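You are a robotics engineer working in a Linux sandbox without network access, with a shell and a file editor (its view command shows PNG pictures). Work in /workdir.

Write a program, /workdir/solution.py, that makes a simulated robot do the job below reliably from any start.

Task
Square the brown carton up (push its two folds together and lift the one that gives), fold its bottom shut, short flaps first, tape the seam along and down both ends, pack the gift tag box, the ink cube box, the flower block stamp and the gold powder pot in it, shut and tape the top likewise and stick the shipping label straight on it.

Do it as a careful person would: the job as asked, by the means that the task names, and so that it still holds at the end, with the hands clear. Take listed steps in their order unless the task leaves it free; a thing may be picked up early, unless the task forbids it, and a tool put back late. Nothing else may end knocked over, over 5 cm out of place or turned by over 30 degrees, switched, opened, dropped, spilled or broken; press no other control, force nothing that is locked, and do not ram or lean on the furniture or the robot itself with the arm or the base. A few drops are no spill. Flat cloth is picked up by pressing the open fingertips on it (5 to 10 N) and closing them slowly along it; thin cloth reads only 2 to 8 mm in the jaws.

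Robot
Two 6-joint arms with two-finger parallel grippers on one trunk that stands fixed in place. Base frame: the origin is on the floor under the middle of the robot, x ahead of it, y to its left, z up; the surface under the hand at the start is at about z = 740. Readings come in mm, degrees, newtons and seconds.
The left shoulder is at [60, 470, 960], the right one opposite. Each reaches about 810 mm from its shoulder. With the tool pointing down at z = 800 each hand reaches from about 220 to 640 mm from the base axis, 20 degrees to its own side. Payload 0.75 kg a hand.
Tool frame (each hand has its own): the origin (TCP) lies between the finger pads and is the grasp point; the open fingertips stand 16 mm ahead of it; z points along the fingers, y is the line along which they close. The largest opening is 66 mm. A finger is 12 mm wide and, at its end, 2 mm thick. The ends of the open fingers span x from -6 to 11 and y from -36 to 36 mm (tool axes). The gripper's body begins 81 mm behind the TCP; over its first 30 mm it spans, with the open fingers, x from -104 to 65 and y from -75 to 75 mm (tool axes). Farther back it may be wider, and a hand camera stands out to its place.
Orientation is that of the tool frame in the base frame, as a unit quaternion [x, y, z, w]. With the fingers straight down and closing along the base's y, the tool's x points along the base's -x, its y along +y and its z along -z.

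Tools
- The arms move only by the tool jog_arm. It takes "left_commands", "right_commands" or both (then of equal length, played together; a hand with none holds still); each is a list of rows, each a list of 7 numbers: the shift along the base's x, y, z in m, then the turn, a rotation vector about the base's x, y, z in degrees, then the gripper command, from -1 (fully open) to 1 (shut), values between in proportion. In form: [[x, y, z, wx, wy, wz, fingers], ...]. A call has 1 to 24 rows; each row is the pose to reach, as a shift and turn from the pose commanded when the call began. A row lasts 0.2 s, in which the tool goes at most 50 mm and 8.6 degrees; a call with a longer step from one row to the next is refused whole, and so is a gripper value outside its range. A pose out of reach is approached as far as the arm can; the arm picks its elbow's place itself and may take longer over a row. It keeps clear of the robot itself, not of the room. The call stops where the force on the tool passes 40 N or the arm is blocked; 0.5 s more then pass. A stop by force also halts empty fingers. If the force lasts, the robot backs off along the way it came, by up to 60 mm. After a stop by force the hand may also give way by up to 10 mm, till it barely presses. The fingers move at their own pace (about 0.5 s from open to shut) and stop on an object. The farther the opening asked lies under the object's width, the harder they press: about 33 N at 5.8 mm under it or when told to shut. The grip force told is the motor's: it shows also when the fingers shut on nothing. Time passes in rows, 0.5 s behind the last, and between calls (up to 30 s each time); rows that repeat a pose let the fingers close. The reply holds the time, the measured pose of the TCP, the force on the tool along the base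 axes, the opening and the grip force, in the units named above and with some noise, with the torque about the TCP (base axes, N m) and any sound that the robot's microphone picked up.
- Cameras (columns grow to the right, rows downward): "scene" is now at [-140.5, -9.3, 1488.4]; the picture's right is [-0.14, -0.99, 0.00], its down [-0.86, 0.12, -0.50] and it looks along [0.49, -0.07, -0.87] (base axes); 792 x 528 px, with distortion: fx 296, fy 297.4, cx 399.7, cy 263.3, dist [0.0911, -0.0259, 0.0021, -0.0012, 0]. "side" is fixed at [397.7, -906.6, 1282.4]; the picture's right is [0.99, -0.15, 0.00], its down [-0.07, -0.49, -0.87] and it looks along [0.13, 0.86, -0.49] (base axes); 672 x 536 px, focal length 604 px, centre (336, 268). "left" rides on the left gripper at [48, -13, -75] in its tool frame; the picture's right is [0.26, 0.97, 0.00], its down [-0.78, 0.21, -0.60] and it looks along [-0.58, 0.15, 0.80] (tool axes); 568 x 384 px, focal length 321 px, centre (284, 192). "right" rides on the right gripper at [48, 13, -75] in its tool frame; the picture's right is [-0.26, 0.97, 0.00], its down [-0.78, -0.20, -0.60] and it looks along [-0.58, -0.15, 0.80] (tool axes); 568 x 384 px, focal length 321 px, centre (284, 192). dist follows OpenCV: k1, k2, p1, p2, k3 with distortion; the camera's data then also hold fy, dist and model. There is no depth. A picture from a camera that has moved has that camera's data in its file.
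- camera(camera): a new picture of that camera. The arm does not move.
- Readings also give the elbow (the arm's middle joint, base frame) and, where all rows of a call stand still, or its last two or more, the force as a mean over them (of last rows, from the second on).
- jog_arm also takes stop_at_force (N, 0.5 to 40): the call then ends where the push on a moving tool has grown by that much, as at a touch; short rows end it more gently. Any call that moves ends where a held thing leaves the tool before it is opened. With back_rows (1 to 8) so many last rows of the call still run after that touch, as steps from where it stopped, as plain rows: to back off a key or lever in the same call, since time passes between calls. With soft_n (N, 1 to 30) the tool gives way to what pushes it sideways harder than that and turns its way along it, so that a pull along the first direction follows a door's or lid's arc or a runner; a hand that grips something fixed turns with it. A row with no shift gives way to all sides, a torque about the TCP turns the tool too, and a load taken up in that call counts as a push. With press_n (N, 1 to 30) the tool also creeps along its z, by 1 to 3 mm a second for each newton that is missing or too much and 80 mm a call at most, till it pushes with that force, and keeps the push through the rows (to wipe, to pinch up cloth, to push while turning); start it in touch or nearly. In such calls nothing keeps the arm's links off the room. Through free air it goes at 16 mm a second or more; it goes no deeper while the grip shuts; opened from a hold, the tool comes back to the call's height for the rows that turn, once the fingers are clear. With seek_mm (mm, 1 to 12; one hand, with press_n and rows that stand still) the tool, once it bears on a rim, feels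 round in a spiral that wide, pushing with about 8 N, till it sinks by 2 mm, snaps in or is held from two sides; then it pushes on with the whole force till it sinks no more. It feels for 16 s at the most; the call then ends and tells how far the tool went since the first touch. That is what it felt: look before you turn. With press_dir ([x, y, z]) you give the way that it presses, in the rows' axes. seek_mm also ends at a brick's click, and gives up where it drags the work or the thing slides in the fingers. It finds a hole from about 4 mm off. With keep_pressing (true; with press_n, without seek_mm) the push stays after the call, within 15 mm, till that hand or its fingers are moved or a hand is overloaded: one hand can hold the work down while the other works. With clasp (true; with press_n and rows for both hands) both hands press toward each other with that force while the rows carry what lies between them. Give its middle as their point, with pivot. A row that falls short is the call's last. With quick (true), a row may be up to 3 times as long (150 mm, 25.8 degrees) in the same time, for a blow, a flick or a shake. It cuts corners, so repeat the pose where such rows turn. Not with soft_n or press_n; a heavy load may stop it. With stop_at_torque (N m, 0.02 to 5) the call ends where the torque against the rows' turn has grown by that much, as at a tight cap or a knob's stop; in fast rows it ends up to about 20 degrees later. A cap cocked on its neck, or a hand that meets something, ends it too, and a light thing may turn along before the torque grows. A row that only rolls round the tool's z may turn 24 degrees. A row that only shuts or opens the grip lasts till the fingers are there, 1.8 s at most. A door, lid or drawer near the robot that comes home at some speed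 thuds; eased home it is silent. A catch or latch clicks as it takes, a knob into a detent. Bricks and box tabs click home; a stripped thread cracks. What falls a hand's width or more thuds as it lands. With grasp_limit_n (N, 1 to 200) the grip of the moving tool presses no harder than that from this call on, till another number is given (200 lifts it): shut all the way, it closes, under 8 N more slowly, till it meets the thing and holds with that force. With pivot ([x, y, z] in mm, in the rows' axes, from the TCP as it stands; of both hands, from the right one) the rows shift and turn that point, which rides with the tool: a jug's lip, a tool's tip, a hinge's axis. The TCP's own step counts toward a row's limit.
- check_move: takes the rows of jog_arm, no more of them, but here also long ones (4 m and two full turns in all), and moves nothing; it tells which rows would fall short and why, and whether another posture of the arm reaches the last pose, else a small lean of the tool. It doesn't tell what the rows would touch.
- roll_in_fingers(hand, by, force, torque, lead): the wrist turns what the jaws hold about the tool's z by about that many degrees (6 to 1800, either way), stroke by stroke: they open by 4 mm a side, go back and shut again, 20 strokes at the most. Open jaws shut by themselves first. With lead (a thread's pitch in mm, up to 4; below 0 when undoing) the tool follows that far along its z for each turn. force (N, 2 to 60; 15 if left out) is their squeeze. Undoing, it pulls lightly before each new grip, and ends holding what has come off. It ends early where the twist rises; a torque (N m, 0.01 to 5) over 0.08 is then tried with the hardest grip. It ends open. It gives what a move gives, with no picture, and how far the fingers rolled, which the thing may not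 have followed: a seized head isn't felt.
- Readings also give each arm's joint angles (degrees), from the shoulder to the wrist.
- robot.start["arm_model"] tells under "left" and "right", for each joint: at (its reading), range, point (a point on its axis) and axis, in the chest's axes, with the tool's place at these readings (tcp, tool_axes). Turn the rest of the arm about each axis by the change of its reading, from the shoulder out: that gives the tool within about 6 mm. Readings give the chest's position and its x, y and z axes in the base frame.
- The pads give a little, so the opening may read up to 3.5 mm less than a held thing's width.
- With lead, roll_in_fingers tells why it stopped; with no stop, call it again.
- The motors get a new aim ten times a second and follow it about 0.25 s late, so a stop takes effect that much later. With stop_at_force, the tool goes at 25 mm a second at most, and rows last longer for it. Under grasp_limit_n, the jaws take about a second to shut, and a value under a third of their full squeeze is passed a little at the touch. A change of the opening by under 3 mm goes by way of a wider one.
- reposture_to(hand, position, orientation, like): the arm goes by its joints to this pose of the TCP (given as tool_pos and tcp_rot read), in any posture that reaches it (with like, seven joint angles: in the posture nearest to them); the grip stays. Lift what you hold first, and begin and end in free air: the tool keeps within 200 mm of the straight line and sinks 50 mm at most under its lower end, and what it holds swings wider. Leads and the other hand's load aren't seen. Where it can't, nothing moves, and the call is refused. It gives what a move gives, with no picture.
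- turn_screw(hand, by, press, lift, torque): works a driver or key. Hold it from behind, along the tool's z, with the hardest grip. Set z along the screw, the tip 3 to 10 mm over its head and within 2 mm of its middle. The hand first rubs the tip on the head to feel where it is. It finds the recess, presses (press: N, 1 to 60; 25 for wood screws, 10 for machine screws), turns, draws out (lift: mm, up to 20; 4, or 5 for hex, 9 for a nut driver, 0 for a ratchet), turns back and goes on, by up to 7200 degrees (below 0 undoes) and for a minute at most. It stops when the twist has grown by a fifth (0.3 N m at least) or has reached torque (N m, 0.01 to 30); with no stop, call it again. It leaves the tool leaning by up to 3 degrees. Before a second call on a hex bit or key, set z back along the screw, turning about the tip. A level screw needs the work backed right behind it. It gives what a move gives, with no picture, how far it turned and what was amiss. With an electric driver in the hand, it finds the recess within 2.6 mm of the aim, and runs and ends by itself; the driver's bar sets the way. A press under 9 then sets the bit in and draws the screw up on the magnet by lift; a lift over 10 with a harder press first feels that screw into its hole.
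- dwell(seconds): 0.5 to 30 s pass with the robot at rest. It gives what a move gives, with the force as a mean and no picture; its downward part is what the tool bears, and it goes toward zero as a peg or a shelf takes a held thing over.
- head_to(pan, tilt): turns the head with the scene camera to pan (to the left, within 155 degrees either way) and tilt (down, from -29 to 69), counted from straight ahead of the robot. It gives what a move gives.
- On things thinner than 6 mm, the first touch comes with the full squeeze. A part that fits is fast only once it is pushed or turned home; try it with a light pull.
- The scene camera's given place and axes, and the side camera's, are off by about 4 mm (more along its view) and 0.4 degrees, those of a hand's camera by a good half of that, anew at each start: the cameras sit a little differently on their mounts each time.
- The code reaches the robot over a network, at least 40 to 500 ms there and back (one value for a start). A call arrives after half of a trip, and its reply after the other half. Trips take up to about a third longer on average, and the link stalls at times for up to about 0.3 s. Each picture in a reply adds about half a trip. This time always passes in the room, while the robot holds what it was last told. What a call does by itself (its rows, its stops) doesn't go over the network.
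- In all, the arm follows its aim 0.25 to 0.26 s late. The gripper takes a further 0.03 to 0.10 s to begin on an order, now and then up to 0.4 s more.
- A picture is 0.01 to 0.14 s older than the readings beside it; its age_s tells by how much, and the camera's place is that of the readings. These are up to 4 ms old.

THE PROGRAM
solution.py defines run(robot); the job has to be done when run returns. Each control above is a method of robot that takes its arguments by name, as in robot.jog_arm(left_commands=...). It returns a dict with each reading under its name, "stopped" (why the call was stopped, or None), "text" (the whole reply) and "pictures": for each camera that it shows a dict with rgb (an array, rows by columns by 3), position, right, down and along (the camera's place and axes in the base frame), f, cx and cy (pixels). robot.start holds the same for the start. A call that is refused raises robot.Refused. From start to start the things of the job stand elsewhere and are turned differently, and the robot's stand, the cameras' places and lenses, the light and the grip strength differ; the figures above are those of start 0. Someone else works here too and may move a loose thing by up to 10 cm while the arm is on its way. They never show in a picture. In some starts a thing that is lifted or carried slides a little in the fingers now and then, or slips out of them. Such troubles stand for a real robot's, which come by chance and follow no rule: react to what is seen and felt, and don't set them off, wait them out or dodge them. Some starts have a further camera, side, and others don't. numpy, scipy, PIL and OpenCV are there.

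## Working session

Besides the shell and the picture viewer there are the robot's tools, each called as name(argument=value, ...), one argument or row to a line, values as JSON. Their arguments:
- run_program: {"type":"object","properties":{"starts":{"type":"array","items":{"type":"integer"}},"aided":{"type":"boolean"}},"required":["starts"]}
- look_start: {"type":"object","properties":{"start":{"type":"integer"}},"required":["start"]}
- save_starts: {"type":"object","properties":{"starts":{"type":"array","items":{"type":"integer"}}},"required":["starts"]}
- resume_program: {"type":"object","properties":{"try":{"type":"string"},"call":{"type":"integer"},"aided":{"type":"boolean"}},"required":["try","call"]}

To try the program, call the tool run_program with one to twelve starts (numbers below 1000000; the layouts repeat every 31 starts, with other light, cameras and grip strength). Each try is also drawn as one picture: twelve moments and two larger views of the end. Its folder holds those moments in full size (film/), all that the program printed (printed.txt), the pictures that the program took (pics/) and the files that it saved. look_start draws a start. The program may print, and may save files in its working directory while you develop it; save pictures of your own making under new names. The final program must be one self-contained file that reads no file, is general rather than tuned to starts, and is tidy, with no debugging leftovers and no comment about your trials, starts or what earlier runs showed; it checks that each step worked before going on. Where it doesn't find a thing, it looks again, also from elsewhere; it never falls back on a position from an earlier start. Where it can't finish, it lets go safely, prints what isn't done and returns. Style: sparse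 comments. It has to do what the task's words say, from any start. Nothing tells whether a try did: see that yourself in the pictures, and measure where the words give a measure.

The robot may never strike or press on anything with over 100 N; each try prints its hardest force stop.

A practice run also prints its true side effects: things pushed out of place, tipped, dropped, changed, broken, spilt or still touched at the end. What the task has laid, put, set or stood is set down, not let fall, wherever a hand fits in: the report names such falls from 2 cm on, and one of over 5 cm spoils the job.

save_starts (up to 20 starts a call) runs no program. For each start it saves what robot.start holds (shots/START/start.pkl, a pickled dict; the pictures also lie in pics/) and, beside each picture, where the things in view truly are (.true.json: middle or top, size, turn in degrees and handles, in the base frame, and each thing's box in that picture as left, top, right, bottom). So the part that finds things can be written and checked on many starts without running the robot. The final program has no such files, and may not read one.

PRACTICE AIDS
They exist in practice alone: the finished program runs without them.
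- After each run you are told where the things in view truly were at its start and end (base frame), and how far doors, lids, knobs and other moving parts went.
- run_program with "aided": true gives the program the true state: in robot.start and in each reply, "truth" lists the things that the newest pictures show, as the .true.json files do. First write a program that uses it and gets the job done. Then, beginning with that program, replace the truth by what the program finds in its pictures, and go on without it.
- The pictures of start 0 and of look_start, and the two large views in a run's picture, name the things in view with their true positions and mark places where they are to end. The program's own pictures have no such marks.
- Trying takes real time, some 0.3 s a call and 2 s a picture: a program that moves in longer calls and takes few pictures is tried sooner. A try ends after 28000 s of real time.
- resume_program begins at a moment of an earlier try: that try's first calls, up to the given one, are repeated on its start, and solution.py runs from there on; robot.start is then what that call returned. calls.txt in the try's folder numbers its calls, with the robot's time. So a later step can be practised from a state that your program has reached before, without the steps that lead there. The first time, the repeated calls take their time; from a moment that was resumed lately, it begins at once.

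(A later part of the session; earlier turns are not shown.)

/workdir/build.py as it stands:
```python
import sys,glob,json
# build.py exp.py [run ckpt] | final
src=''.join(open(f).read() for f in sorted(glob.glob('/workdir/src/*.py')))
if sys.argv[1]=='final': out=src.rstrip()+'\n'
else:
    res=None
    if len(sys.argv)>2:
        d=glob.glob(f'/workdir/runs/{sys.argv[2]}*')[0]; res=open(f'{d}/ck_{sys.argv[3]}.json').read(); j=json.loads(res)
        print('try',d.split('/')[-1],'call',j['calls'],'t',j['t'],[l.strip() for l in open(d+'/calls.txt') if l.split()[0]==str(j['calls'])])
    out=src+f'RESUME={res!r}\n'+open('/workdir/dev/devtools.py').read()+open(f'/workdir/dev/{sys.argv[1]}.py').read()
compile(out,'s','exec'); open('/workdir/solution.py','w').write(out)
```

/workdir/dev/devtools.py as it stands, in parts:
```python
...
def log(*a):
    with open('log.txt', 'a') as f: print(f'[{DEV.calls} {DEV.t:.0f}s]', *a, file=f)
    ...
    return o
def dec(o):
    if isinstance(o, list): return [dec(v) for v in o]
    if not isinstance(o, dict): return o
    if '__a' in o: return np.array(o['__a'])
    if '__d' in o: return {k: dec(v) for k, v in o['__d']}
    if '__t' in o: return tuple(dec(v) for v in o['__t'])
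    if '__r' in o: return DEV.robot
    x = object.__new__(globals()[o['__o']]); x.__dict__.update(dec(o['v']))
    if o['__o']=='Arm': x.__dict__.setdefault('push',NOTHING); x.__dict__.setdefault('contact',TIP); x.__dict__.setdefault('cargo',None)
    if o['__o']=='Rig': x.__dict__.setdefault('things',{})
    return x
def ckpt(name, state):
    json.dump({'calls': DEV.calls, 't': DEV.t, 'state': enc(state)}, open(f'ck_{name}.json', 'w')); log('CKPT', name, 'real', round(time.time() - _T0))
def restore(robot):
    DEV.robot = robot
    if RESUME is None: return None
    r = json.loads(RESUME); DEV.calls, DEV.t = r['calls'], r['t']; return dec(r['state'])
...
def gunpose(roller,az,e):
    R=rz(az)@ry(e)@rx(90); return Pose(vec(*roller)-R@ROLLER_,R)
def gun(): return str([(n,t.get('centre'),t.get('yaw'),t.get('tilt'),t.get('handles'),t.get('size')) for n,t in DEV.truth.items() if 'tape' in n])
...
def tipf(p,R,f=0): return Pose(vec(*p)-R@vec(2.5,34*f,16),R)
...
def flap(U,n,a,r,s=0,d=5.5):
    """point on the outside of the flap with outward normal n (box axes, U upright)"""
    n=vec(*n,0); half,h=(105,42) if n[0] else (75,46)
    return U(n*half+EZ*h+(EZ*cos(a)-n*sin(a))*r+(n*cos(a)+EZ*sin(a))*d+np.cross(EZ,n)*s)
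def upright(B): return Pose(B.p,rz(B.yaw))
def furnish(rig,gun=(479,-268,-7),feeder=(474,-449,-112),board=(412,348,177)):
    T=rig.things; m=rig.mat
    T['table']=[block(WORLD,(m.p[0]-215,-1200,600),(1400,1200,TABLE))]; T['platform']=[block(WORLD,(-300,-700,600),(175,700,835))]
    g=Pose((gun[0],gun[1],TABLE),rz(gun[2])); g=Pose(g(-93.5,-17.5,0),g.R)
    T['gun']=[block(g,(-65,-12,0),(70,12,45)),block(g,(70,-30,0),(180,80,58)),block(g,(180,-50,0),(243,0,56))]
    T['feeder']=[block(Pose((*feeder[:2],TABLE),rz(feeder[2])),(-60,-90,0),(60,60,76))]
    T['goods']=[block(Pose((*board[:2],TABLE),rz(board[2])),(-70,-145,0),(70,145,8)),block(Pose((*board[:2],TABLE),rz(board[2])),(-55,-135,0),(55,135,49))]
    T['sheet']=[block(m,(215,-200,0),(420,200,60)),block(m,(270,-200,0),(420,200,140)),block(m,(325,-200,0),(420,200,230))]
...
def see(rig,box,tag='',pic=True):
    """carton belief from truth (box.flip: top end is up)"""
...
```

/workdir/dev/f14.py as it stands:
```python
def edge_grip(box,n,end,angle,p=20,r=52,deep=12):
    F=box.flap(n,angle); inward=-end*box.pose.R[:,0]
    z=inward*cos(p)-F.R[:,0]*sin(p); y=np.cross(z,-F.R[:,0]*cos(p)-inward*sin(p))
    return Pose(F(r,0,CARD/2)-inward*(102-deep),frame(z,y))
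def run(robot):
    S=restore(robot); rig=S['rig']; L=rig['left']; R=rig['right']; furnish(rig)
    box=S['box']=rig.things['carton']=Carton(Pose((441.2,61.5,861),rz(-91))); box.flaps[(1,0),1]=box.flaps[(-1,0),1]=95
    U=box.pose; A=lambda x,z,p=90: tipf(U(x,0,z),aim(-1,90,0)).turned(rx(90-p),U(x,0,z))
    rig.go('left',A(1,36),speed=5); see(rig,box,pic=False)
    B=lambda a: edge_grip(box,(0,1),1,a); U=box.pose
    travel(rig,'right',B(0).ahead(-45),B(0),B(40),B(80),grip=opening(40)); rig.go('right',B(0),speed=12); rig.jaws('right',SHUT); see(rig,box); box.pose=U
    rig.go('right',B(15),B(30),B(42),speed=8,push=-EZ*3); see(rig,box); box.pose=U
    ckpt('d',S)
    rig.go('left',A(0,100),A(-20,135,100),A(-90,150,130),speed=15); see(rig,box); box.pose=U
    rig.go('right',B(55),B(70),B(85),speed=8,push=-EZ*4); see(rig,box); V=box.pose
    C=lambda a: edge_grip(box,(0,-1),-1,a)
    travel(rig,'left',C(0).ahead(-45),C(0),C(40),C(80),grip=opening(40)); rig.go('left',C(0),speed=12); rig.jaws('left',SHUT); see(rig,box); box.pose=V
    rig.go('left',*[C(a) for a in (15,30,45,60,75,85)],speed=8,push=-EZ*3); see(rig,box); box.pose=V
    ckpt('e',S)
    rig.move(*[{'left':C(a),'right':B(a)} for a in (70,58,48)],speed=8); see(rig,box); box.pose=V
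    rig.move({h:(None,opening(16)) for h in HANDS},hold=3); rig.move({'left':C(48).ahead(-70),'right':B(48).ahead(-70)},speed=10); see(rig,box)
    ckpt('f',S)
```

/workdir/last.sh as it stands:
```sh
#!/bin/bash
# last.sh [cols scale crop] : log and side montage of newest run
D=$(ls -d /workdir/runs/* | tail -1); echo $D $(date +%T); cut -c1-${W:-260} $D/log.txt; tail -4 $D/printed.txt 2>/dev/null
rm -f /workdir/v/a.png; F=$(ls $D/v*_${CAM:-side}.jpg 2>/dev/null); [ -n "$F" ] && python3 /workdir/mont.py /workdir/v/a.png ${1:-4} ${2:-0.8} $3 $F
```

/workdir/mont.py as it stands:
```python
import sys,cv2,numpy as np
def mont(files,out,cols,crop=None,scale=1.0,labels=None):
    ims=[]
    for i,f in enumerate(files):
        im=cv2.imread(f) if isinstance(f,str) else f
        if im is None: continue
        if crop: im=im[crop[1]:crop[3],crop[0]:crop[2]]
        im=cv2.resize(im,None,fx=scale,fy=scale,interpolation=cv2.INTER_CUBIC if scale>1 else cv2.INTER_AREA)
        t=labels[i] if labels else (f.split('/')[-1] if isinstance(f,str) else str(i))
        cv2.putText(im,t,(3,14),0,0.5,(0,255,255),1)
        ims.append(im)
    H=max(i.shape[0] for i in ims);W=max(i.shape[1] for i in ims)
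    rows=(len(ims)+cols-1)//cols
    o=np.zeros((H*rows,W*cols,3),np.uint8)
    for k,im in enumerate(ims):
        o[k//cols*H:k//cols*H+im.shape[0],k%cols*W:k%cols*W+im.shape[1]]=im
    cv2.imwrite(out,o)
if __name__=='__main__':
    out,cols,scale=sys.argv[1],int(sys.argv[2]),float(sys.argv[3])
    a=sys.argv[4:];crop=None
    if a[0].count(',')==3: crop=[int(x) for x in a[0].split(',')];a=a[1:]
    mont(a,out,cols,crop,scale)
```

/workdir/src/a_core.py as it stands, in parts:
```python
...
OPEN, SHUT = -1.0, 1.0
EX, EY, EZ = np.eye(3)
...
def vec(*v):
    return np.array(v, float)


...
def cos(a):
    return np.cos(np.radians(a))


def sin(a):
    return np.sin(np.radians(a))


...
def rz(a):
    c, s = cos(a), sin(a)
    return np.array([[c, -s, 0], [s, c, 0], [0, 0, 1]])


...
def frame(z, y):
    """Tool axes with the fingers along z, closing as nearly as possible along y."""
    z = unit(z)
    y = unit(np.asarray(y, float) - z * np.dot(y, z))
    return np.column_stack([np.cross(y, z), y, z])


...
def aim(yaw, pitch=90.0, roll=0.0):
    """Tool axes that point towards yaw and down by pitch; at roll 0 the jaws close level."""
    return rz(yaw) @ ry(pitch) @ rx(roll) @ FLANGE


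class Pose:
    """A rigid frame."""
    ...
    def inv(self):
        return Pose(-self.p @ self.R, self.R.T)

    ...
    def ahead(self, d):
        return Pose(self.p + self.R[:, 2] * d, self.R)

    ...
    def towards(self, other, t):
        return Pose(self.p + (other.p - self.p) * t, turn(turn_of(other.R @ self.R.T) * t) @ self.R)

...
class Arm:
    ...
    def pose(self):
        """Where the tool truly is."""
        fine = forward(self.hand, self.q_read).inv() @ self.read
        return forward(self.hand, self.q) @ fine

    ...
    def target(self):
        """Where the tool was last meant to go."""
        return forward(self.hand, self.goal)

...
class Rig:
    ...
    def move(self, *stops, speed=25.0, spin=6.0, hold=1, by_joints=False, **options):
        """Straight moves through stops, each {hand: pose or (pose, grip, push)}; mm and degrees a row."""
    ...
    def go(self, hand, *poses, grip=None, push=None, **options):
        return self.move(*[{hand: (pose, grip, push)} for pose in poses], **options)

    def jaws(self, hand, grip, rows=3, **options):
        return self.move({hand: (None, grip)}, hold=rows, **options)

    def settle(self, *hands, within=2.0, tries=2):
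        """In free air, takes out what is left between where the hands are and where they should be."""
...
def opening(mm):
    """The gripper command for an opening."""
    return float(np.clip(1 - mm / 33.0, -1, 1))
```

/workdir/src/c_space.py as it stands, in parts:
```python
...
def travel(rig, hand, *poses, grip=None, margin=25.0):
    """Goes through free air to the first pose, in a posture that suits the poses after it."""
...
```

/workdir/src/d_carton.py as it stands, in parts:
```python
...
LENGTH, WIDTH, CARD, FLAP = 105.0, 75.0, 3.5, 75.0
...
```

resume_program(
  try="035_start1",
  call=163,
  aided=true,
)

```text
start 1: the program crashed; ended at 247 s after 11 calls; force stops 0; side effects: wc carton left bottom is still touched; wc carton back bottom is still touched; wc carton right bottom is still touched; picture: runs/040_start1/film.png
truly, at the start (base frame, mm): brown carton middle [486.0, 75.0, 742.0], turned -84.0 degrees; gift tag box middle [414.0, 386.0, 763.0], turned 177.0 degrees; brown carton inside top [446.0, 71.0, 818.0], turned -84.0 degrees; ink cube box middle [417.0, 456.0, 761.0], turned 177.0 degrees; flower block stamp middle [410.0, 312.0, 761.0], turned 177.0 degrees; gold powder pot middle [407.0, 240.0, 768.0], turned 177.0 degrees; shipping label middle [450.0, -440.0, 815.0], turned -112.0 degrees; brown carton back bottom flap middle [417.0, -82.0, 751.0], turned to 0.0 degrees (shut 90.0, open 0.0); brown carton right bottom flap middle [424.0, -112.0, 744.0], turned to -0.0 degrees (shut 90.0, open 0.0); brown carton front bottom flap middle [402.0, 67.0, 742.0], turned to 0.0 degrees (shut 90.0, open 0.0); brown carton left bottom flap middle [403.0, 97.0, 748.0], turned to 0.0 degrees (shut 90.0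, open 0.0); brown carton back wall middle [500.0, -74.0, 751.0], turned to 178.0 degrees (shut 90.0, open 0.0); brown carton right wall middle [503.0, -104.0, 744.0], turned to 2.0 degrees (shut 90.0, open 0.0); brown carton left wall middle [483.0, 105.0, 748.0], turned to 2.0 degrees (shut 90.0, open 0.0); brown carton back top flap middle [584.0, -66.0, 751.0], turned to 0.0 degrees (shut 90.0, open 0.0); order board middle [412.0, 348.0, 744.0], turned 177.0 degrees
truly, at the end (base frame, mm): brown carton middle [363.0, 59.0, 861.0], turned -93.0 degrees; gift tag box middle [414.0, 386.0, 763.0], turned 177.0 degrees; brown carton inside top [440.0, 55.0, 901.0], turned -93.0 degrees; ink cube box middle [417.0, 456.0, 761.0], turned 177.0 degrees; flower block stamp middle [410.0, 312.0, 761.0], turned 177.0 degrees; gold powder pot middle [407.0, 240.0, 768.0], turned 177.0 degrees; shipping label middle [450.0, -440.0, 815.0], turned -112.0 degrees; brown carton back bottom flap middle [492.0, 46.0, 936.0], turned to 39.7 degrees (shut 90.0, open 0.0); brown carton left bottom flap middle [442.0, 120.0, 899.0], turned to 95.9 degrees (shut 90.0, open 0.0); brown carton right bottom flap middle [438.0, -17.0, 904.0], turned to 88.5 degrees (shut 90.0, open 0.0); brown carton front bottom flap middle [362.0, 59.0, 945.0], turned to -1.3 degrees (shut 90.0, open 0.0); brown carton back wall middle [516.0, 45.0, 861.0], turned to 92.6 degrees (shut 90.0, open 0.0); brown carton right wall middle [435.0, -55.0, 861.0], turned to 87.4 degrees (shut 90.0, open 0.0); brown carton left wall middle [445.0, 158.0, 861.0], turned to 87.4 degrees (shut 90.0, open 0.0); brown carton front top flap middle [364.0, 58.0, 778.0], turned to 1.3 degrees (shut 90.0, open 0.0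); brown carton back top flap middle [516.0, 45.0, 778.0], turned to 0.1 degrees (shut 90.0, open 0.0)
truly, parts that move: brown carton back bottom flap turns from 90 (shut) to 0 (open) degrees: 0 at the start, -0.7 to 39.7 on the way, 39.7 at the end; brown carton right bottom flap turns from 90 (shut) to 0 (open) degrees: -0 at the start, -0 to 88.7 on the way, 88.5 at the end; brown carton front bottom flap turns from 90 (shut) to 0 (open) degrees: 0 at the start, -1.3 to 0 on the way, -1.3 at the end; brown carton left bottom flap turns from 90 (shut) to 0 (open) degrees: 0 at the start, 0 to 95.9 on the way, 95.9 at the end; brown carton back wall turns from 90 (shut) to 0 (open) degrees: 178 at the start, 92.5 to 178 on the way, 92.6 at the end; brown carton right wall turns from 90 (shut) to 0 (open) degrees: 2 at the start, 2 to 87.5 on the way, 87.4 at the end; brown carton left wall turns from 90 (shut) to 0 (open) degrees: 2 at the start, 2 to 87.5 on the way, 87.4 at the end; brown carton back top flap turns from 90 (shut) to 0 (open) degrees: 0 at the start, 0 to 0.2 on the way, 0.1 at the end
Traceback (most recent call last):
  File "solution.py", line 1041, in run
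    rig.go('left',A(0,100),A(-20,135,100),A(-90,150,130),speed=15); see(rig,box); box.pose=U
    ~~~~~~^^^^^^^^^^^^^^^^^^^^^^^^^^^^^^^^^^^^^^^^^^^^^^^^^^^^^^^^
  File "solution.py", line 374, in go
    return self.move(*[{hand: (pose, grip, push)} for pose in poses], **options)
           ~~~~~~~~~^^^^^^^^^^^^^^^^^^^^^^^^^^^^^^^^^^^^^^^^^^^^^^^^^^^^^^^^^^^^
  File "solution.py", line 330, in move
    q = self.solve(h, start.towards(end, t), tracks[h][-1][0])
  File "solution.py", line 338, in solve
    raise Failed(f"the {hand} arm does not reach {np.round(pose.p)}")
<run_path>.Failed: the left arm does not reach [445.  54. 977.]
```

```bash
cd /workdir && ./last.sh 5 0.6 100,0,520,420
```

```text
/workdir/runs/040_start1 18:58:18
[165 230s]  th87 B[96 89 -1 -1] T[? ? 1 0 box [442.1  54.  861.2] y-92 [-0.0, -0.0, 1.0] | le[2.4 0.7 2.3] F[-9 12  2] re[-2.  -1.3 -3.1] F[ 6  4 -3]
[171 242s]  th88 B[96 88 -1 1] T[? ? 1 0 box [441.   53.  861.2] y-93 [-0.0, 0.0, 1.0] | le[ 1.8 -0.9  2.5] F[-4  6  4] re[ 2.5 -2.   1.5] F[-5 -5  2]
[174 246s]  th87 B[96 88 -1 40] T[? ? 1 0 box [439.7  51.8 861.2] y-94 [0.0, -0.0, 1.0] | le[ 1.2 -1.8  2.3] F[-4  4  4] re[ 1.5 -4.1  1.1] F[10  3  0]
[174 246s] CKPT d real 32
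    q = self.solve(h, start.towards(end, t), tracks[h][-1][0])
  File "solution.py", line 338, in solve
    raise Failed(f"the {hand} arm does not reach {np.round(pose.p)}")
<run_path>.Failed: the left arm does not reach [445.  54. 977.]
```

View /workdir/v/a.png

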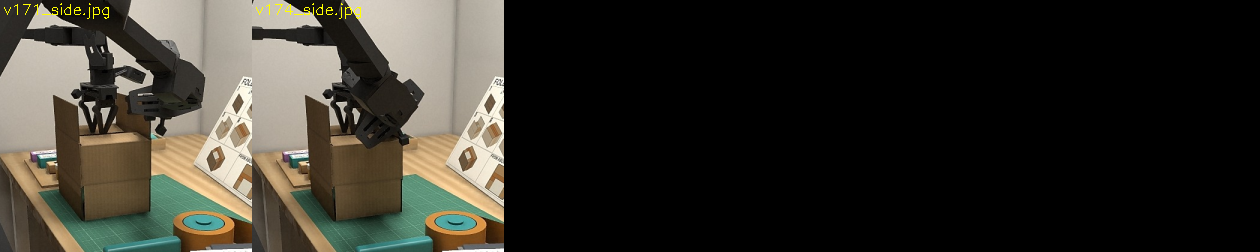

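```bash
cd /workdir && python3 - <<'E'
s=open('dev/f14.py').read()
i=s.index("    box=S['box']"); j=s.index("    rig.go('right',B(55)")
s=s[:i]+'''    box=S['box']=rig.things['carton']; U=box.pose; B=lambda a: edge_grip(box,(0,1),1,a)
    rig.go('left',L.target+vec(-8,0,35),speed=12); see(rig,box); box.pose=U
    travel(rig,'left',edge_grip(box,(0,-1),-1,0).ahead(-60)); see(rig,box); box.pose=U
'''+s[j:]
open('dev/f15.py','w').write(s)
E
python3 build.py f15 040 d; python3 dev/dry.py
```

```text
try 040_start1 call 174 t 245.8 ['174 246.5 s camera']Traceback (most recent call last):
  File "/workdir/dev/dry.py", line 28, in <module>
    t=time.time(); G['run'](None); print('dry ok',round(time.time()-t,1),'s')
                   ~~~~~~~~^^^^^^
  File "solution.py", line 1033, in run
    S=restore(robot); rig=S['rig']; L=rig['left']; R=rig['right']; furnish(rig)
  File "solution.py", line 945, in restore
    r = json.loads(RESUME); DEV.calls, DEV.t = r['calls'], r['t']; return dec(r['state'])
                                                                          ~~~^^^^^^^^^^^^
  File "solution.py", line 933, in dec
    if '__d' in o: return {k: dec(v) for k, v in o['__d']}
                              ~~~^^^
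  File "solution.py", line 936, in dec
    x = object.__new__(globals()[o['__o']]); x.__dict__.update(dec(o['v']))
                                                               ~~~^^^^^^^^
  File "solution.py", line 933, in dec
    if '__d' in o: return {k: dec(v) for k, v in o['__d']}
                              ~~~^^^
  File "solution.py", line 933, in dec
    if '__d' in o: return {k: dec(v) for k, v in o['__d']}
                              ~~~^^^
  File "solution.py", line 936, in dec
    x = object.__new__(globals()[o['__o']]); x.__dict__.update(dec(o['v']))
                                                               ~~~^^^^^^^^
  File "solution.py", line 933, in dec
    if '__d' in o: return {k: dec(v) for k, v in o['__d']}
                              ~~~^^^
  File "solution.py", line 933, in dec
    if '__d' in o: return {k: dec(v) for k, v in o['__d']}
                           ^^^^^^^^^
TypeError: unhashable type: 'list'
```

resume_program(
  try="040_start1",
  call=174,
  aided=true,
)

```text
start 1: the program crashed; ended at 247 s after 0 calls; force stops 0; side effects: wc carton left bottom is still touched; wc carton back bottom is still touched; wc carton right bottom is still touched; picture: runs/041_start1/film.png
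truly, at the start (base frame, mm): brown carton middle [486.0, 75.0, 742.0], turned -84.0 degrees; gift tag box middle [414.0, 386.0, 763.0], turned 177.0 degrees; brown carton inside top [446.0, 71.0, 818.0], turned -84.0 degrees; ink cube box middle [417.0, 456.0, 761.0], turned 177.0 degrees; flower block stamp middle [410.0, 312.0, 761.0], turned 177.0 degrees; gold powder pot middle [407.0, 240.0, 768.0], turned 177.0 degrees; shipping label middle [450.0, -440.0, 815.0], turned -112.0 degrees; brown carton back bottom flap middle [417.0, -82.0, 751.0], turned to 0.0 degrees (shut 90.0, open 0.0); brown carton right bottom flap middle [424.0, -112.0, 744.0], turned to -0.0 degrees (shut 90.0, open 0.0); brown carton front bottom flap middle [402.0, 67.0, 742.0], turned to 0.0 degrees (shut 90.0, open 0.0); brown carton left bottom flap middle [403.0, 97.0, 748.0], turned to 0.0 degrees (shut 90.0, open 0.0); brown carton back wall middle [500.0, -74.0, 751.0], turned to 178.0 degrees (shut 90.0, open 0.0); brown carton right wall middle [503.0, -104.0, 744.0], turned to 2.0 degrees (shut 90.0, open 0.0); brown carton left wall middle [483.0, 105.0, 748.0], turned to 2.0 degrees (shut 90.0, open 0.0); brown carton back top flap middle [584.0, -66.0, 751.0], turned to 0.0 degrees (shut 90.0, open 0.0); order board middle [412.0, 348.0, 744.0], turned 177.0 degrees
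truly, at the end (base frame, mm): brown carton middle [363.0, 59.0, 861.0], turned -93.0 degrees; gift tag box middle [414.0, 386.0, 763.0], turned 177.0 degrees; brown carton inside top [440.0, 55.0, 901.0], turned -93.0 degrees; ink cube box middle [417.0, 456.0, 761.0], turned 177.0 degrees; flower block stamp middle [410.0, 312.0, 761.0], turned 177.0 degrees; gold powder pot middle [407.0, 240.0, 768.0], turned 177.0 degrees; shipping label middle [450.0, -440.0, 815.0], turned -112.0 degrees; brown carton back bottom flap middle [492.0, 46.0, 936.0], turned to 39.7 degrees (shut 90.0, open 0.0); brown carton left bottom flap middle [442.0, 120.0, 899.0], turned to 95.9 degrees (shut 90.0, open 0.0); brown carton right bottom flap middle [438.0, -17.0, 904.0], turned to 88.5 degrees (shut 90.0, open 0.0); brown carton front bottom flap middle [362.0, 59.0, 945.0], turned to -1.3 degrees (shut 90.0, open 0.0); brown carton back wall middle [516.0, 45.0, 861.0], turned to 92.6 degrees (shut 90.0, open 0.0); brown carton right wall middle [435.0, -55.0, 861.0], turned to 87.4 degrees (shut 90.0, open 0.0); brown carton left wall middle [445.0, 158.0, 861.0], turned to 87.4 degrees (shut 90.0, open 0.0); brown carton front top flap middle [364.0, 58.0, 778.0], turned to 1.3 degrees (shut 90.0, open 0.0); brown carton back top flap middle [516.0, 45.0, 778.0], turned to 0.1 degrees (shut 90.0, open 0.0)
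truly, parts that move: brown carton back bottom flap turns from 90 (shut) to 0 (open) degrees: 0 at the start, -0.7 to 39.7 on the way, 39.7 at the end; brown carton right bottom flap turns from 90 (shut) to 0 (open) degrees: -0 at the start, -0 to 88.7 on the way, 88.5 at the end; brown carton front bottom flap turns from 90 (shut) to 0 (open) degrees: 0 at the start, -1.3 to 0 on the way, -1.3 at the end; brown carton left bottom flap turns from 90 (shut) to 0 (open) degrees: 0 at the start, 0 to 95.9 on the way, 95.9 at the end; brown carton back wall turns from 90 (shut) to 0 (open) degrees: 178 at the start, 92.5 to 178 on the way, 92.6 at the end; brown carton right wall turns from 90 (shut) to 0 (open) degrees: 2 at the start, 2 to 87.5 on the way, 87.4 at the end; brown carton left wall turns from 90 (shut) to 0 (open) degrees: 2 at the start, 2 to 87.5 on the way, 87.4 at the end; brown carton back top flap turns from 90 (shut) to 0 (open) degrees: 0 at the start, 0 to 0.2 on the way, 0.1 at the end
Traceback (most recent call last):
  File "solution.py", line 1033, in run
    S=restore(robot); rig=S['rig']; L=rig['left']; R=rig['right']; furnish(rig)
  File "solution.py", line 945, in restore
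    r = json.loads(RESUME); DEV.calls, DEV.t = r['calls'], r['t']; return dec(r['state'])
                                                                          ~~~^^^^^^^^^^^^
  File "solution.py", line 933, in dec
    if '__d' in o: return {k: dec(v) for k, v in o['__d']}
                              ~~~^^^
  File "solution.py", line 936, in dec
    x = object.__new__(globals()[o['__o']]); x.__dict__.update(dec(o['v']))
                                                               ~~~^^^^^^^^
  File "solution.py", line 933, in dec
    if '__d' in o: return {k: dec(v) for k, v in o['__d']}
                              ~~~^^^
  File "solution.py", line 933, in dec
    if '__d' in o: return {k: dec(v) for k, v in o['__d']}
                              ~~~^^^
  File "solution.py", line 936, in dec
    x = object.__new__(globals()[o['__o']]); x.__dict__.update(dec(o['v']))
                                                               ~~~^^^^^^^^
  File "solution.py", line 933, in dec
    if '__d' in o: return {k: dec(v) for k, v in o['__d']}
                              ~~~^^^
  File "solution.py", line 933, in dec
    if '__d' in o: return {k: dec(v) for k, v in o['__d']}
                           ^^^^^^^^^
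TypeError: unhashable type: 'list'
```

```bash
cd /workdir && ./last.sh 4 0.7 100,0,520,420
```

```text
/workdir/runs/041_start1 18:59:44
  File "solution.py", line 933, in dec
    if '__d' in o: return {k: dec(v) for k, v in o['__d']}
                           ^^^^^^^^^
TypeError: unhashable type: 'list'cut: /workdir/runs/041_start1/log.txt: No such file or directory
```

View /workdir/v/a.png

```text
The path /workdir/v/a.png does not exist. Please provide a valid path.
```

```bash
cd /workdir && python3 - <<'E'
s=open('dev/devtools.py').read()
s=s.replace("def dec(o):","def tup(k): return tuple(map(tup,k)) if isinstance(k,list) else k\ndef dec(o):").replace("{k: dec(v) for k, v in o['__d']}","{tup(k): dec(v) for k, v in o['__d']}")
open('dev/devtools.py','w').write(s)
s=open('build.py').read()
s=s.replace("compile(out,'s','exec')","""    out+='''
_run=run
def run(robot):
    try: _run(robot)
    except Exception as e:
        log('CRASH',repr(e),[f'{f.name}:{f.lineno}' for f in traceback.extract_tb(e.__traceback__)][1:])
'''
compile(out,'s','exec')""")
open('build.py','w').write(s)
E
python3 build.py f15 040 d; python3 dev/dry.py
```

```text
try 040_start1 call 174 t 245.8 ['174 246.5 s camera']
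  run:1037 l:room 26 q4 4 step 7
CKPT e
CKPT f
dry ok 0.4 s
```

resume_program(
  try="040_start1",
  call=174,
  aided=true,
)

```text
start 1: the program ran to its end; ended at 284 s after 25 calls; force stops 0; side effects: none; picture: runs/042_start1/film.png
truly, at the start (base frame, mm): brown carton middle [486.0, 75.0, 742.0], turned -84.0 degrees; gift tag box middle [414.0, 386.0, 763.0], turned 177.0 degrees; brown carton inside top [446.0, 71.0, 818.0], turned -84.0 degrees; ink cube box middle [417.0, 456.0, 761.0], turned 177.0 degrees; flower block stamp middle [410.0, 312.0, 761.0], turned 177.0 degrees; gold powder pot middle [407.0, 240.0, 768.0], turned 177.0 degrees; shipping label middle [450.0, -440.0, 815.0], turned -112.0 degrees; brown carton back bottom flap middle [417.0, -82.0, 751.0], turned to 0.0 degrees (shut 90.0, open 0.0); brown carton right bottom flap middle [424.0, -112.0, 744.0], turned to -0.0 degrees (shut 90.0, open 0.0); brown carton front bottom flap middle [402.0, 67.0, 742.0], turned to 0.0 degrees (shut 90.0, open 0.0); brown carton left bottom flap middle [403.0, 97.0, 748.0], turned to 0.0 degrees (shut 90.0, open 0.0); brown carton back wall middle [500.0, -74.0, 751.0], turned to 178.0 degrees (shut 90.0, open 0.0); brown carton right wall middle [503.0, -104.0, 744.0], turned to 2.0 degrees (shut 90.0, open 0.0); brown carton left wall middle [483.0, 105.0, 748.0], turned to 2.0 degrees (shut 90.0, open 0.0); brown carton back top flap middle [584.0, -66.0, 751.0], turned to 0.0 degrees (shut 90.0, open 0.0); order board middle [412.0, 348.0, 744.0], turned 177.0 degrees
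truly, at the end (base frame, mm): brown carton middle [355.0, 53.0, 861.0], turned -91.0 degrees; gift tag box middle [414.0, 386.0, 763.0], turned 177.0 degrees; brown carton inside top [432.0, 51.0, 901.0], turned -91.0 degrees; ink cube box middle [417.0, 456.0, 761.0], turned 177.0 degrees; flower block stamp middle [410.0, 312.0, 761.0], turned 177.0 degrees; gold powder pot middle [407.0, 240.0, 768.0], turned 177.0 degrees; shipping label middle [450.0, -440.0, 815.0], turned -112.0 degrees; brown carton right bottom flap middle [432.0, -21.0, 904.0], turned to 88.5 degrees (shut 90.0, open 0.0); brown carton right wall middle [429.0, -59.0, 861.0], turned to 87.4 degrees (shut 90.0, open 0.0); brown carton left bottom flap middle [432.0, 116.0, 904.0], turned to 88.4 degrees (shut 90.0, open 0.0); brown carton left wall middle [434.0, 154.0, 861.0], turned to 87.4 degrees (shut 90.0, open 0.0); brown carton back bottom flap middle [483.0, 43.0, 936.0], turned to 41.8 degrees (shut 90.0, open 0.0); brown carton front bottom flap middle [379.0, 52.0, 937.0], turned to 38.1 degrees (shut 90.0, open 0.0); brown carton right top flap middle [429.0, -59.0, 782.0], turned to -0.0 degrees (shut 90.0, open 0.0); brown carton back wall middle [508.0, 43.0, 861.0], turned to 92.6 degrees (shut 90.0, open 0.0); brown carton left top flap middle [434.0, 154.0, 782.0], turned to 0.0 degrees (shut 90.0, open 0.0)
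truly, parts that move: brown carton back bottom flap turns from 90 (shut) to 0 (open) degrees: 0 at the start, 0 to 73.6 on the way, 41.8 at the end; brown carton right bottom flap turns from 90 (shut) to 0 (open) degrees: -0 at the start, -0 to 89.3 on the way, 88.5 at the end; brown carton front bottom flap turns from 90 (shut) to 0 (open) degrees: 0 at the start, -1.5 to 73.1 on the way, 38.1 at the end; brown carton left bottom flap turns from 90 (shut) to 0 (open) degrees: 0 at the start, 0 to 95.9 on the way, 88.4 at the end; brown carton back wall turns from 90 (shut) to 0 (open) degrees: 178 at the start, 92.6 to 178 on the way, 92.6 at the end; brown carton right wall turns from 90 (shut) to 0 (open) degrees: 2 at the start, 2 to 87.4 on the way, 87.4 at the end; brown carton left wall turns from 90 (shut) to 0 (open) degrees: 2 at the start, 2 to 87.4 on the way, 87.4 at the end; brown carton back top flap turns from 90 (shut) to 0 (open) degrees: 0 at the start, 0 to 0.1 on the way, 0.1 at the end
```

```bash
cd /workdir && ./last.sh 4 0.7 100,0,520,420
```

```text
/workdir/runs/042_start1 19:01:45
[177 248s]  th87 B[83 88 -1 40] T[? -0 2 ? box [438.7  52.  861.5] y-94 [-0.0, 0.0, 1.0] | le[1.2 0.2 1.5] F[ 0  0 -4] re[ 0.5 -3.6  1.2] F[8 4 0]
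[181 260s]  th87 B[83 88 -1 40] T[? -0 ? 0 box [438.4  51.6 861.9] y-94 [-0.01, 0.0, 1.0] | le[ 0.4  0.7 -1.5] F[-6  3  2] re[-0.9 -3.1  2.1] F[3 2 0]
[184 263s]  th87 B[88 89 -1 74] T[? -0 ? 0 box [437.4  53.  865.4] y-91 [-0.01, -0.04, 1.0] | le[ 1.1  0.4 -1.2] F[-4  2  1] re[ 3.4 -2.8  8.9] F[ 2 -5 17]
[189 269s]  th87 B[88 89 -1 74] T[? -0 ? 0 box [436.4  53.5 865.5] y-91 [-0.01, -0.04, 1.0] | le[ 0.9  1.1 -0.3] F[-2  3  0] re[ 2.3 -2.5  8.3] F[ 0 -5 17]
[192 274s]  th87 B[89 89 73 73] T[0 -0 ? ? box [436.8  54.1 865. ] y-91 [-0.0, -0.04, 1.0] | le[0.3 2.3 6.6] F[-8  6 13] re[ 2.9 -2.4  8.2] F[ 3  2 18]
[192 274s] CKPT e real 56
[195 278s]  th87 B[89 89 47 48] T[0 -0 ? ? box [433.   52.8 866.2] y-90 [-0.0, -0.04, 1.0] | le[-2.5  0.7 -0.6] F[ 9 -4 -1] re[ 1.  -0.8 -0.9] F[0 0 0]
[199 283s]  th87 B[88 88 38 42] T[0 -0 ? ? box [431.5  47.7 861.2] y-92 [-0.0, 0.0, 1.0] | le[-0.1  0.2  0.4] F[ 0  0 -5] re[-1.1 -0.6 -2.8] F[ 6  5 -4]
[199 283s] CKPT f real 72
```

View /workdir/v/a.png

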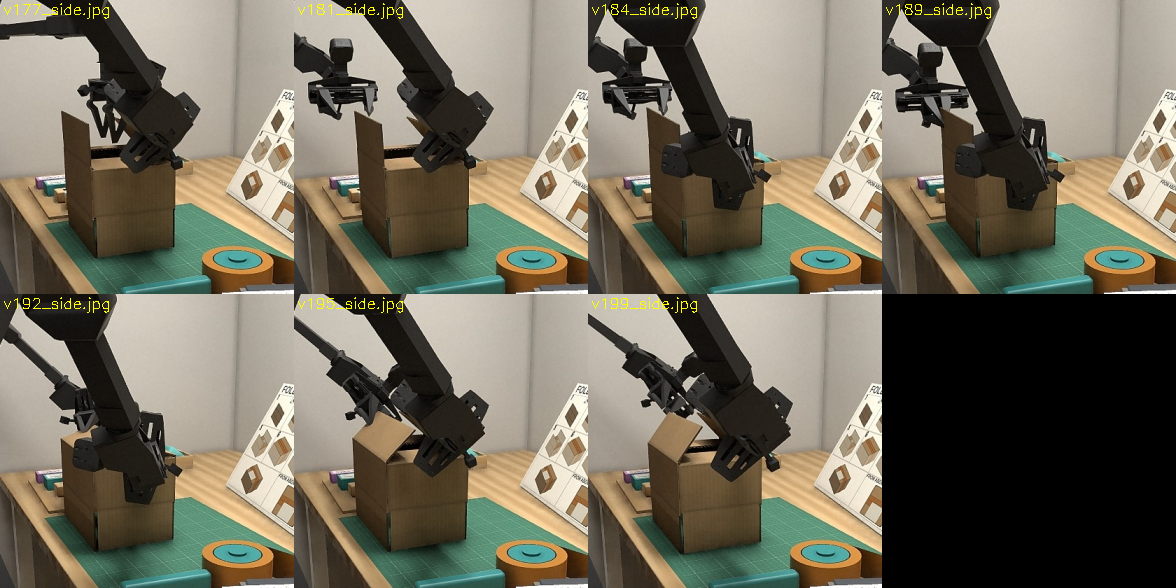

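```bash
cd /workdir && ls runs/014*/ runs/013*/ runs/015*/ | head -70; cat runs/014*/log.txt | cut -c1-330 | head -20; tail -32 runs/014*/solution.py | cut -c1-220
```

```text
runs/013_start22/:
calls.txt
film
film.png
log.txt
pics
printed.txt
solution.py
v035_side.jpg
v040_side.jpg
v041_left.jpg
v041_left.pkl
v044_side.jpg
v049_side.jpg
v052_side.jpg
v057_side.jpg
v060_side.jpg
v065_side.jpg
v068_side.jpg
v073_side.jpg

runs/014_start22/:
calls.txt
ck_above.json
ck_on.json
ck_rolled.json
ck_tilted.json
film
film.png
log.txt
pics
printed.txt
solution.py
v040_side.jpg
v041_left.jpg
v041_left.pkl
v047_side.jpg
v048_left.jpg
v048_left.pkl
v050_side.jpg
v051_left.jpg
v051_left.pkl
v053_side.jpg
v054_left.jpg
v054_left.pkl
v056_side.jpg
v057_left.jpg
v057_left.pkl
v059_side.jpg
v060_left.jpg
v060_left.pkl
v062_side.jpg
v063_left.jpg
v063_left.pkl
v065_side.jpg
v066_left.jpg
v066_left.pkl

runs/015_start22/:
calls.txt
film
film.png
log.txt
pics
printed.txt
solution.py
v054_side.jpg
v055_left.jpg
v055_left.pkl
v057_side.jpg
[37 57s] [49.4 -0.4  6.5]
[41 60s] [('teal tape gun', [452.0, -237.0, 937.0], 0.0, 1, [[358.0, -254.0, 938.0]], [307.0, 125.0, 58.0])] exp [ 357.7 -256.4  936.9] [ 451.1 -238.6  936.6] [ 587.8 -292.7  936.1] brown carton@[440.0, 125.0, 742.0] y-90.0 t0 ] err[ 1.1  0.3 -1.8] [-0.2  0.3 -0.4] F[ -0.9   1.1 -10.2] w21.6 [  31.5   12.8   95.8   -0.1   71.7 -
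[48 72s] [('teal tape gun', [467.0, 20.0, 939.0], -23.0, 91, [[406.0, 46.0, 1006.0]], [307.0, 125.0, 58.0])] exp [ 407.2   43.4 1002.7] [468.8  15.  935.9] [499.    1.  792.7] brown carton@[440.0, 125.0, 742.0] y-90.0 t0 rr[-0.7  0.6 -2. ] [0.  0.2 0.3] F[ 6.9  7.3 -9.2] w21.6 [ 47.5  33.6 102.  -24.5 -48.3 -17.3]
[48 72s] CKPT above real 33
[51 74s] [('teal tape gun', [470.0, 18.0, 909.0], -22.0, 91, [[407.0, 44.0, 975.0]], [307.0, 125.0, 58.0])] exp [408.3  42.  971.9] [470.9  13.7 906. ] [503.4   0.3 763.3] brown carton@[440.0, 125.0, 745.0] y-90.0 t2 rr[ 1.  -0.7  5.5] [ 0.3 -0.8  0. ] F[-7.2 -6.5  2.2] w21.6 [ 47.4  38.2 101.7 -22.6 -52.8 -20.8]
[51 74s] CKPT on real 38
[54 77s] [('teal tape gun', [426.0, 38.0, 909.0], -22.0, 91, [[363.0, 64.0, 976.0]], [307.0, 125.0, 58.0])] exp [365.4  62.5 972.4] [428.1  33.6 907. ] [461.4  19.7 764.5] brown carton@[440.0, 125.0, 742.0] y-90.0 t0 rr[ 3.5 -1.6  6.2] [ 0.2 -1.2 -0.4] F[ 6.4  8.4 -9. ] w21.6 [ 53.8  36.7 104.9 -13.8 -53.1 -26.8]
[57 80s] [('teal tape gun', [382.0, 58.0, 909.0], -22.0, 91, [[319.0, 85.0, 976.0]], [307.0, 125.0, 58.0])] exp [321.3  83.5 973. ] [383.9  54.6 907.5] [417.2  41.1 765. ] brown carton@[440.0, 125.0, 742.0] y-90.0 t0 rr[ 4.7 -1.7  6.7] [ 0.4 -1.2 -0.6] F[ 5.3  8.7 -6.5] w21.6 [ 60.7  35.9 106.5  -4.9 -53.3 -32.3]
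[57 80s] CKPT rolled real 49
[60 82s] [('teal tape gun', [352.0, 70.0, 933.0], -23.0, 91, [[291.0, 97.0, 1001.0]], [307.0, 125.0, 58.0])] exp [293.8  95.4 998.3] [354.9  66.4 931.4] [384.5  52.3 788.1] brown carton@[440.0, 125.0, 742.0] y-90.0 t0 rr[ 3.4 -2.6 -1.5] [ 0.1  0.3 -0.4] F[  5.1   8.9 -10.7] w21.6 [ 65.   31.6 107.4   0.3 -49.  -34.2]
[63 86s] [('teal tape gun', [415.0, 42.0, 940.0], 98.0, 91, [[399.0, 48.0, 1034.0]], [307.0, 125.0, 58.0])] exp [ 398.9   46.  1029. ] [414.7  38.3 935.6] [365.6  61.3 799. ] brown carton@[440.0, 125.0, 742.0] y-90.0 t0 rr[ 1.3 -1.8 -0.9] [-0.1 -0.  -0.3] F[-0.9 -0.3 -9.2] w21.6 [ 52.6  29.8 104.8 -17.2 -46.   12.5]
[66 90s] [('teal tape gun', [471.0, 17.0, 884.0], 154.0, 91, [[506.0, -1.0, 971.0]], [307.0, 125.0, 58.0])] exp [502.6  -1.5 967.1] [467.9  14.2 879.9] [357.6  65.6 797.6] brown carton@[440.0, 125.0, 742.0] y-90.0 t0 rr[ 1.  -0.9 -0.4] [-0.7 -0.6 -0.2] F[-8.  -5.7  0.4] w21.6 [ 41.6  40.4  97.4 -30.  -51.9  54.3]
[66 90s] CKPT tilted real 66
def gunpose(roller,az,e):
    R=rz(az)@ry(e)@rx(90); return Pose(vec(*roller)-R@ROLLER_,R)
def gun(): return str([(n,t.get('centre'),t.get('yaw'),t.get('tilt'),t.get('handles'),t.get('size')) for n,t in DEV.truth.items() if 'tape' in n])
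def truegun():
    t=DEV.truth['teal tape gun']; return vec(*t['handles'][0]),vec(*t['centre']),t['yaw'],t['tilt']
def run(robot):
    S=restore(robot); rig=S['rig']; a=rig['right']
    G=Pose((356,-257,769),np.eye(3)); hold=Pose((50,0,6),aim(180,90)); P=G@hold
    rig.swing('right',P+EZ*100)
    rig.go('right',P+EZ*30,grip=opening(44)); rig.settle('right'); rig.go('right',P,speed=10); rig.jaws('right',SHUT,4)
    hold=G.inv()@a.pose; S['hold']=hold; log(hold.p)
    a.load=(0.4,hold.inv()(110,10,0))
    rig.go('right',P+EZ*20,speed=10,hold=0); rig.go('right',P+EZ*170,speed=25)
    az=-25; s=rz(az)[:,0]; P=vec(500,0,753+12)
    T=lambda p,e: gunpose(p,az,e)@hold
    def shot():
        side(rig); rig.look('left'); g=a.pose@hold.inv(); log(gun(),'exp',g.p,g(93.5,17.5,0),g(ROLLER_),tr('brown')[:50],st(rig,'right')[24:],a.q)
    shot()
    q=rig.solve('right',T(P+EZ*100,55),vec(50,20,100,0,-36,-30))
    rig.play({'right':[(a.goal+(q-a.goal)*t,SHUT) for t in np.linspace(0,1,22)[1:]]},1)
    rig.swing('left',Pose((440,230,830),aim(-100,12,180)))
    rig.go('right',T(P+EZ*30,55),speed=20); rig.settle('right'); shot()
    ckpt('above',S)
    rig.go('right',T(P-EZ*8,55),speed=8); shot()
    ckpt('on',S)
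    rig.go('right',T(P-EZ*8-s*50,55),speed=8); shot()
    rig.go('right',T(P-EZ*8-s*100,55),speed=8); shot()
    ckpt('rolled',S)
    rig.go('right',T(P+EZ*25-s*130,55),speed=8); shot()
    rig.go('right',T(P+EZ*35-s*150,90),speed=8); shot()
    rig.go('right',T(P+EZ*35-s*160,125),speed=8); shot()
    ckpt('tilted',S)
```

```bash
cd /workdir && python3 - <<'E'
import cv2,numpy as np
g=lambda a:(255*(a/255.)**0.7).astype(np.uint8)
R='runs/014_start22/'
a=[cv2.imread(R+f) for f in ('v048_left.jpg','v057_left.jpg','v060_left.jpg','v063_left.jpg')]
b=[cv2.resize(cv2.imread(R+f)[y:y+256,x:x+379],(568,384),interpolation=cv2.INTER_CUBIC) for f,x,y in (('v047_side.jpg',100,80),('v040_side.jpg',130,150))]
cv2.imwrite('v/b.png',g(np.vstack([np.hstack(a[:3]),np.hstack(a[3:]+b)])))
E
```

```text
(no output)
```

View /workdir/v/b.png

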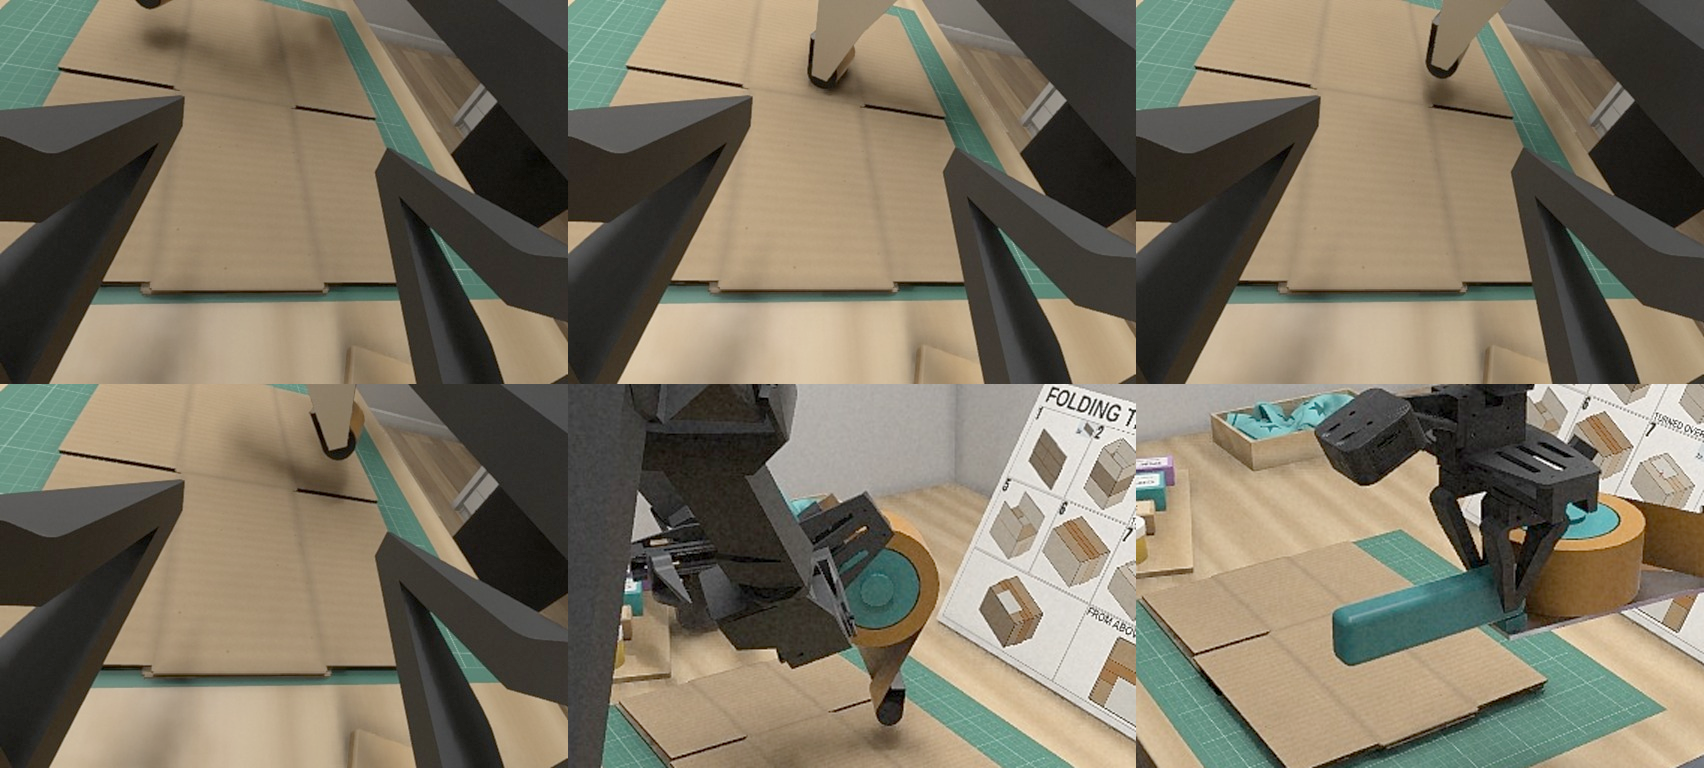

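```bash
cd /workdir && cat >> dev/devtools.py <<'E'
def edge_grip(box,n,end,angle,p=20,r=52,deep=12):
    F=box.flap(n,angle); inward=-end*box.pose.R[:,0]
    z=inward*cos(p)-F.R[:,0]*sin(p); y=np.cross(z,-F.R[:,0]*cos(p)-inward*sin(p))
    return Pose(F(r,0,CARD/2)-inward*(102-deep),frame(z,y))
GUN_BALLS=np.array([(x,0,0,19) for x in range(-50,70,22)]+[(125+27*cos(a),25+27*sin(a),0,30) for a in range(0,360,45)]+[(185,0,0,26),(205,-24,-12,15),(205,-24,12,15)]+[(230,-37,z,12) for z in (-14,0,14)],float)
E
cat > dev/f16.py <<'E'
def run(robot):
    S=restore(robot); rig=S['rig']; L=rig['left']; R=rig['right']; furnish(rig)
    box=S['box']; B=lambda a: edge_grip(box,(0,1),1,a); C=lambda a: edge_grip(box,(0,-1),-1,a)
    rig.move(*[{'left':C(a),'right':B(a)} for a in (70,58,46)],speed=8)
    rig.jaws('right',opening(16)); rig.go('right',B(46).ahead(-70),speed=10); box.flaps[(0,1),1]=box.flaps[(0,-1),1]=42
    G=Pose((479,-268,769),rz(-7)); G=Pose(G(-93.5,-17.5,0),G.R); hold=Pose((50,0,6),aim(180,90)); P=G@hold
    travel(rig,'right',P+EZ*110,P,grip=opening(44)); see(rig,box)
    U0=upright(box.pose); g=U0.inv()@L.target; U1=Pose((445,50,861),rz(-25))
    rig.go('left',*[U0.towards(U1,t)@g+EZ*3 for t in np.linspace(0,1,6)],U1@g,speed=12); box.pose=U1; see(rig,box)
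    rig.jaws('left',opening(16)); rig.go('left',L.target.ahead(-70),speed=10); see(rig,box)
    ckpt('turned',S)
    U=upright(box.pose); H=lambda z,s=-45,p=45: U@tipf((s,0,z),aim(0,p,0))
    travel(rig,'left',H(125),H(50),grip=OPEN); rig.settle('left',within=1)
    rig.go('left',H(80),push=-EZ*5,speed=10); see(rig,box); rig.go('left',H(53),push=-EZ*20,speed=8); see(rig,box)
    ckpt('shut',S)
    rig.go('right',P+EZ*30); rig.settle('right'); rig.go('right',P,speed=10); rig.jaws('right',SHUT,4)
    hold=S['hold']=G.inv()@R.pose; log(hold.p); R.load=(0.4,hold.inv()(110,10,0)); R.cargo=np.c_[hold.inv()(GUN_BALLS[:,:3]),GUN_BALLS[:,3]]; del rig.things['gun']
    rig.go('right',P+EZ*20,speed=10,hold=0); rig.go('right',P+EZ*120,speed=25)
    U=upright(box.pose); T=lambda s,z,e: gunpose(U(s,0,49.5+z),U.yaw,e)@hold
    travel(rig,'right',T(145,-45,82),T(121,-45,82),T(121,0,80),T(108,12,72),T(40,12,60),T(-108,12,40)); rig.settle('right'); see(rig,box); log(gun())
    ckpt('gun',S)
E
python3 build.py f16 042 e; python3 dev/dry.py
```

```text
try 042_start1 call 192 t 274.5 ['192 275.1 s camera']
  run:1040 r:room 29 q4 4 step 8
CKPT turned
  run:1046 l:room 34 q4 4 step 7
CKPT shut
  run:1049 r:gun 9
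  run:1049 r:gun 1
  run:1049 r:gun -13
[50.  0.  6.]
  run:1051 r:table 9
  run:1053 r:room 31 q4 4 step 8
[]
CKPT gun
dry ok 0.3 s
```

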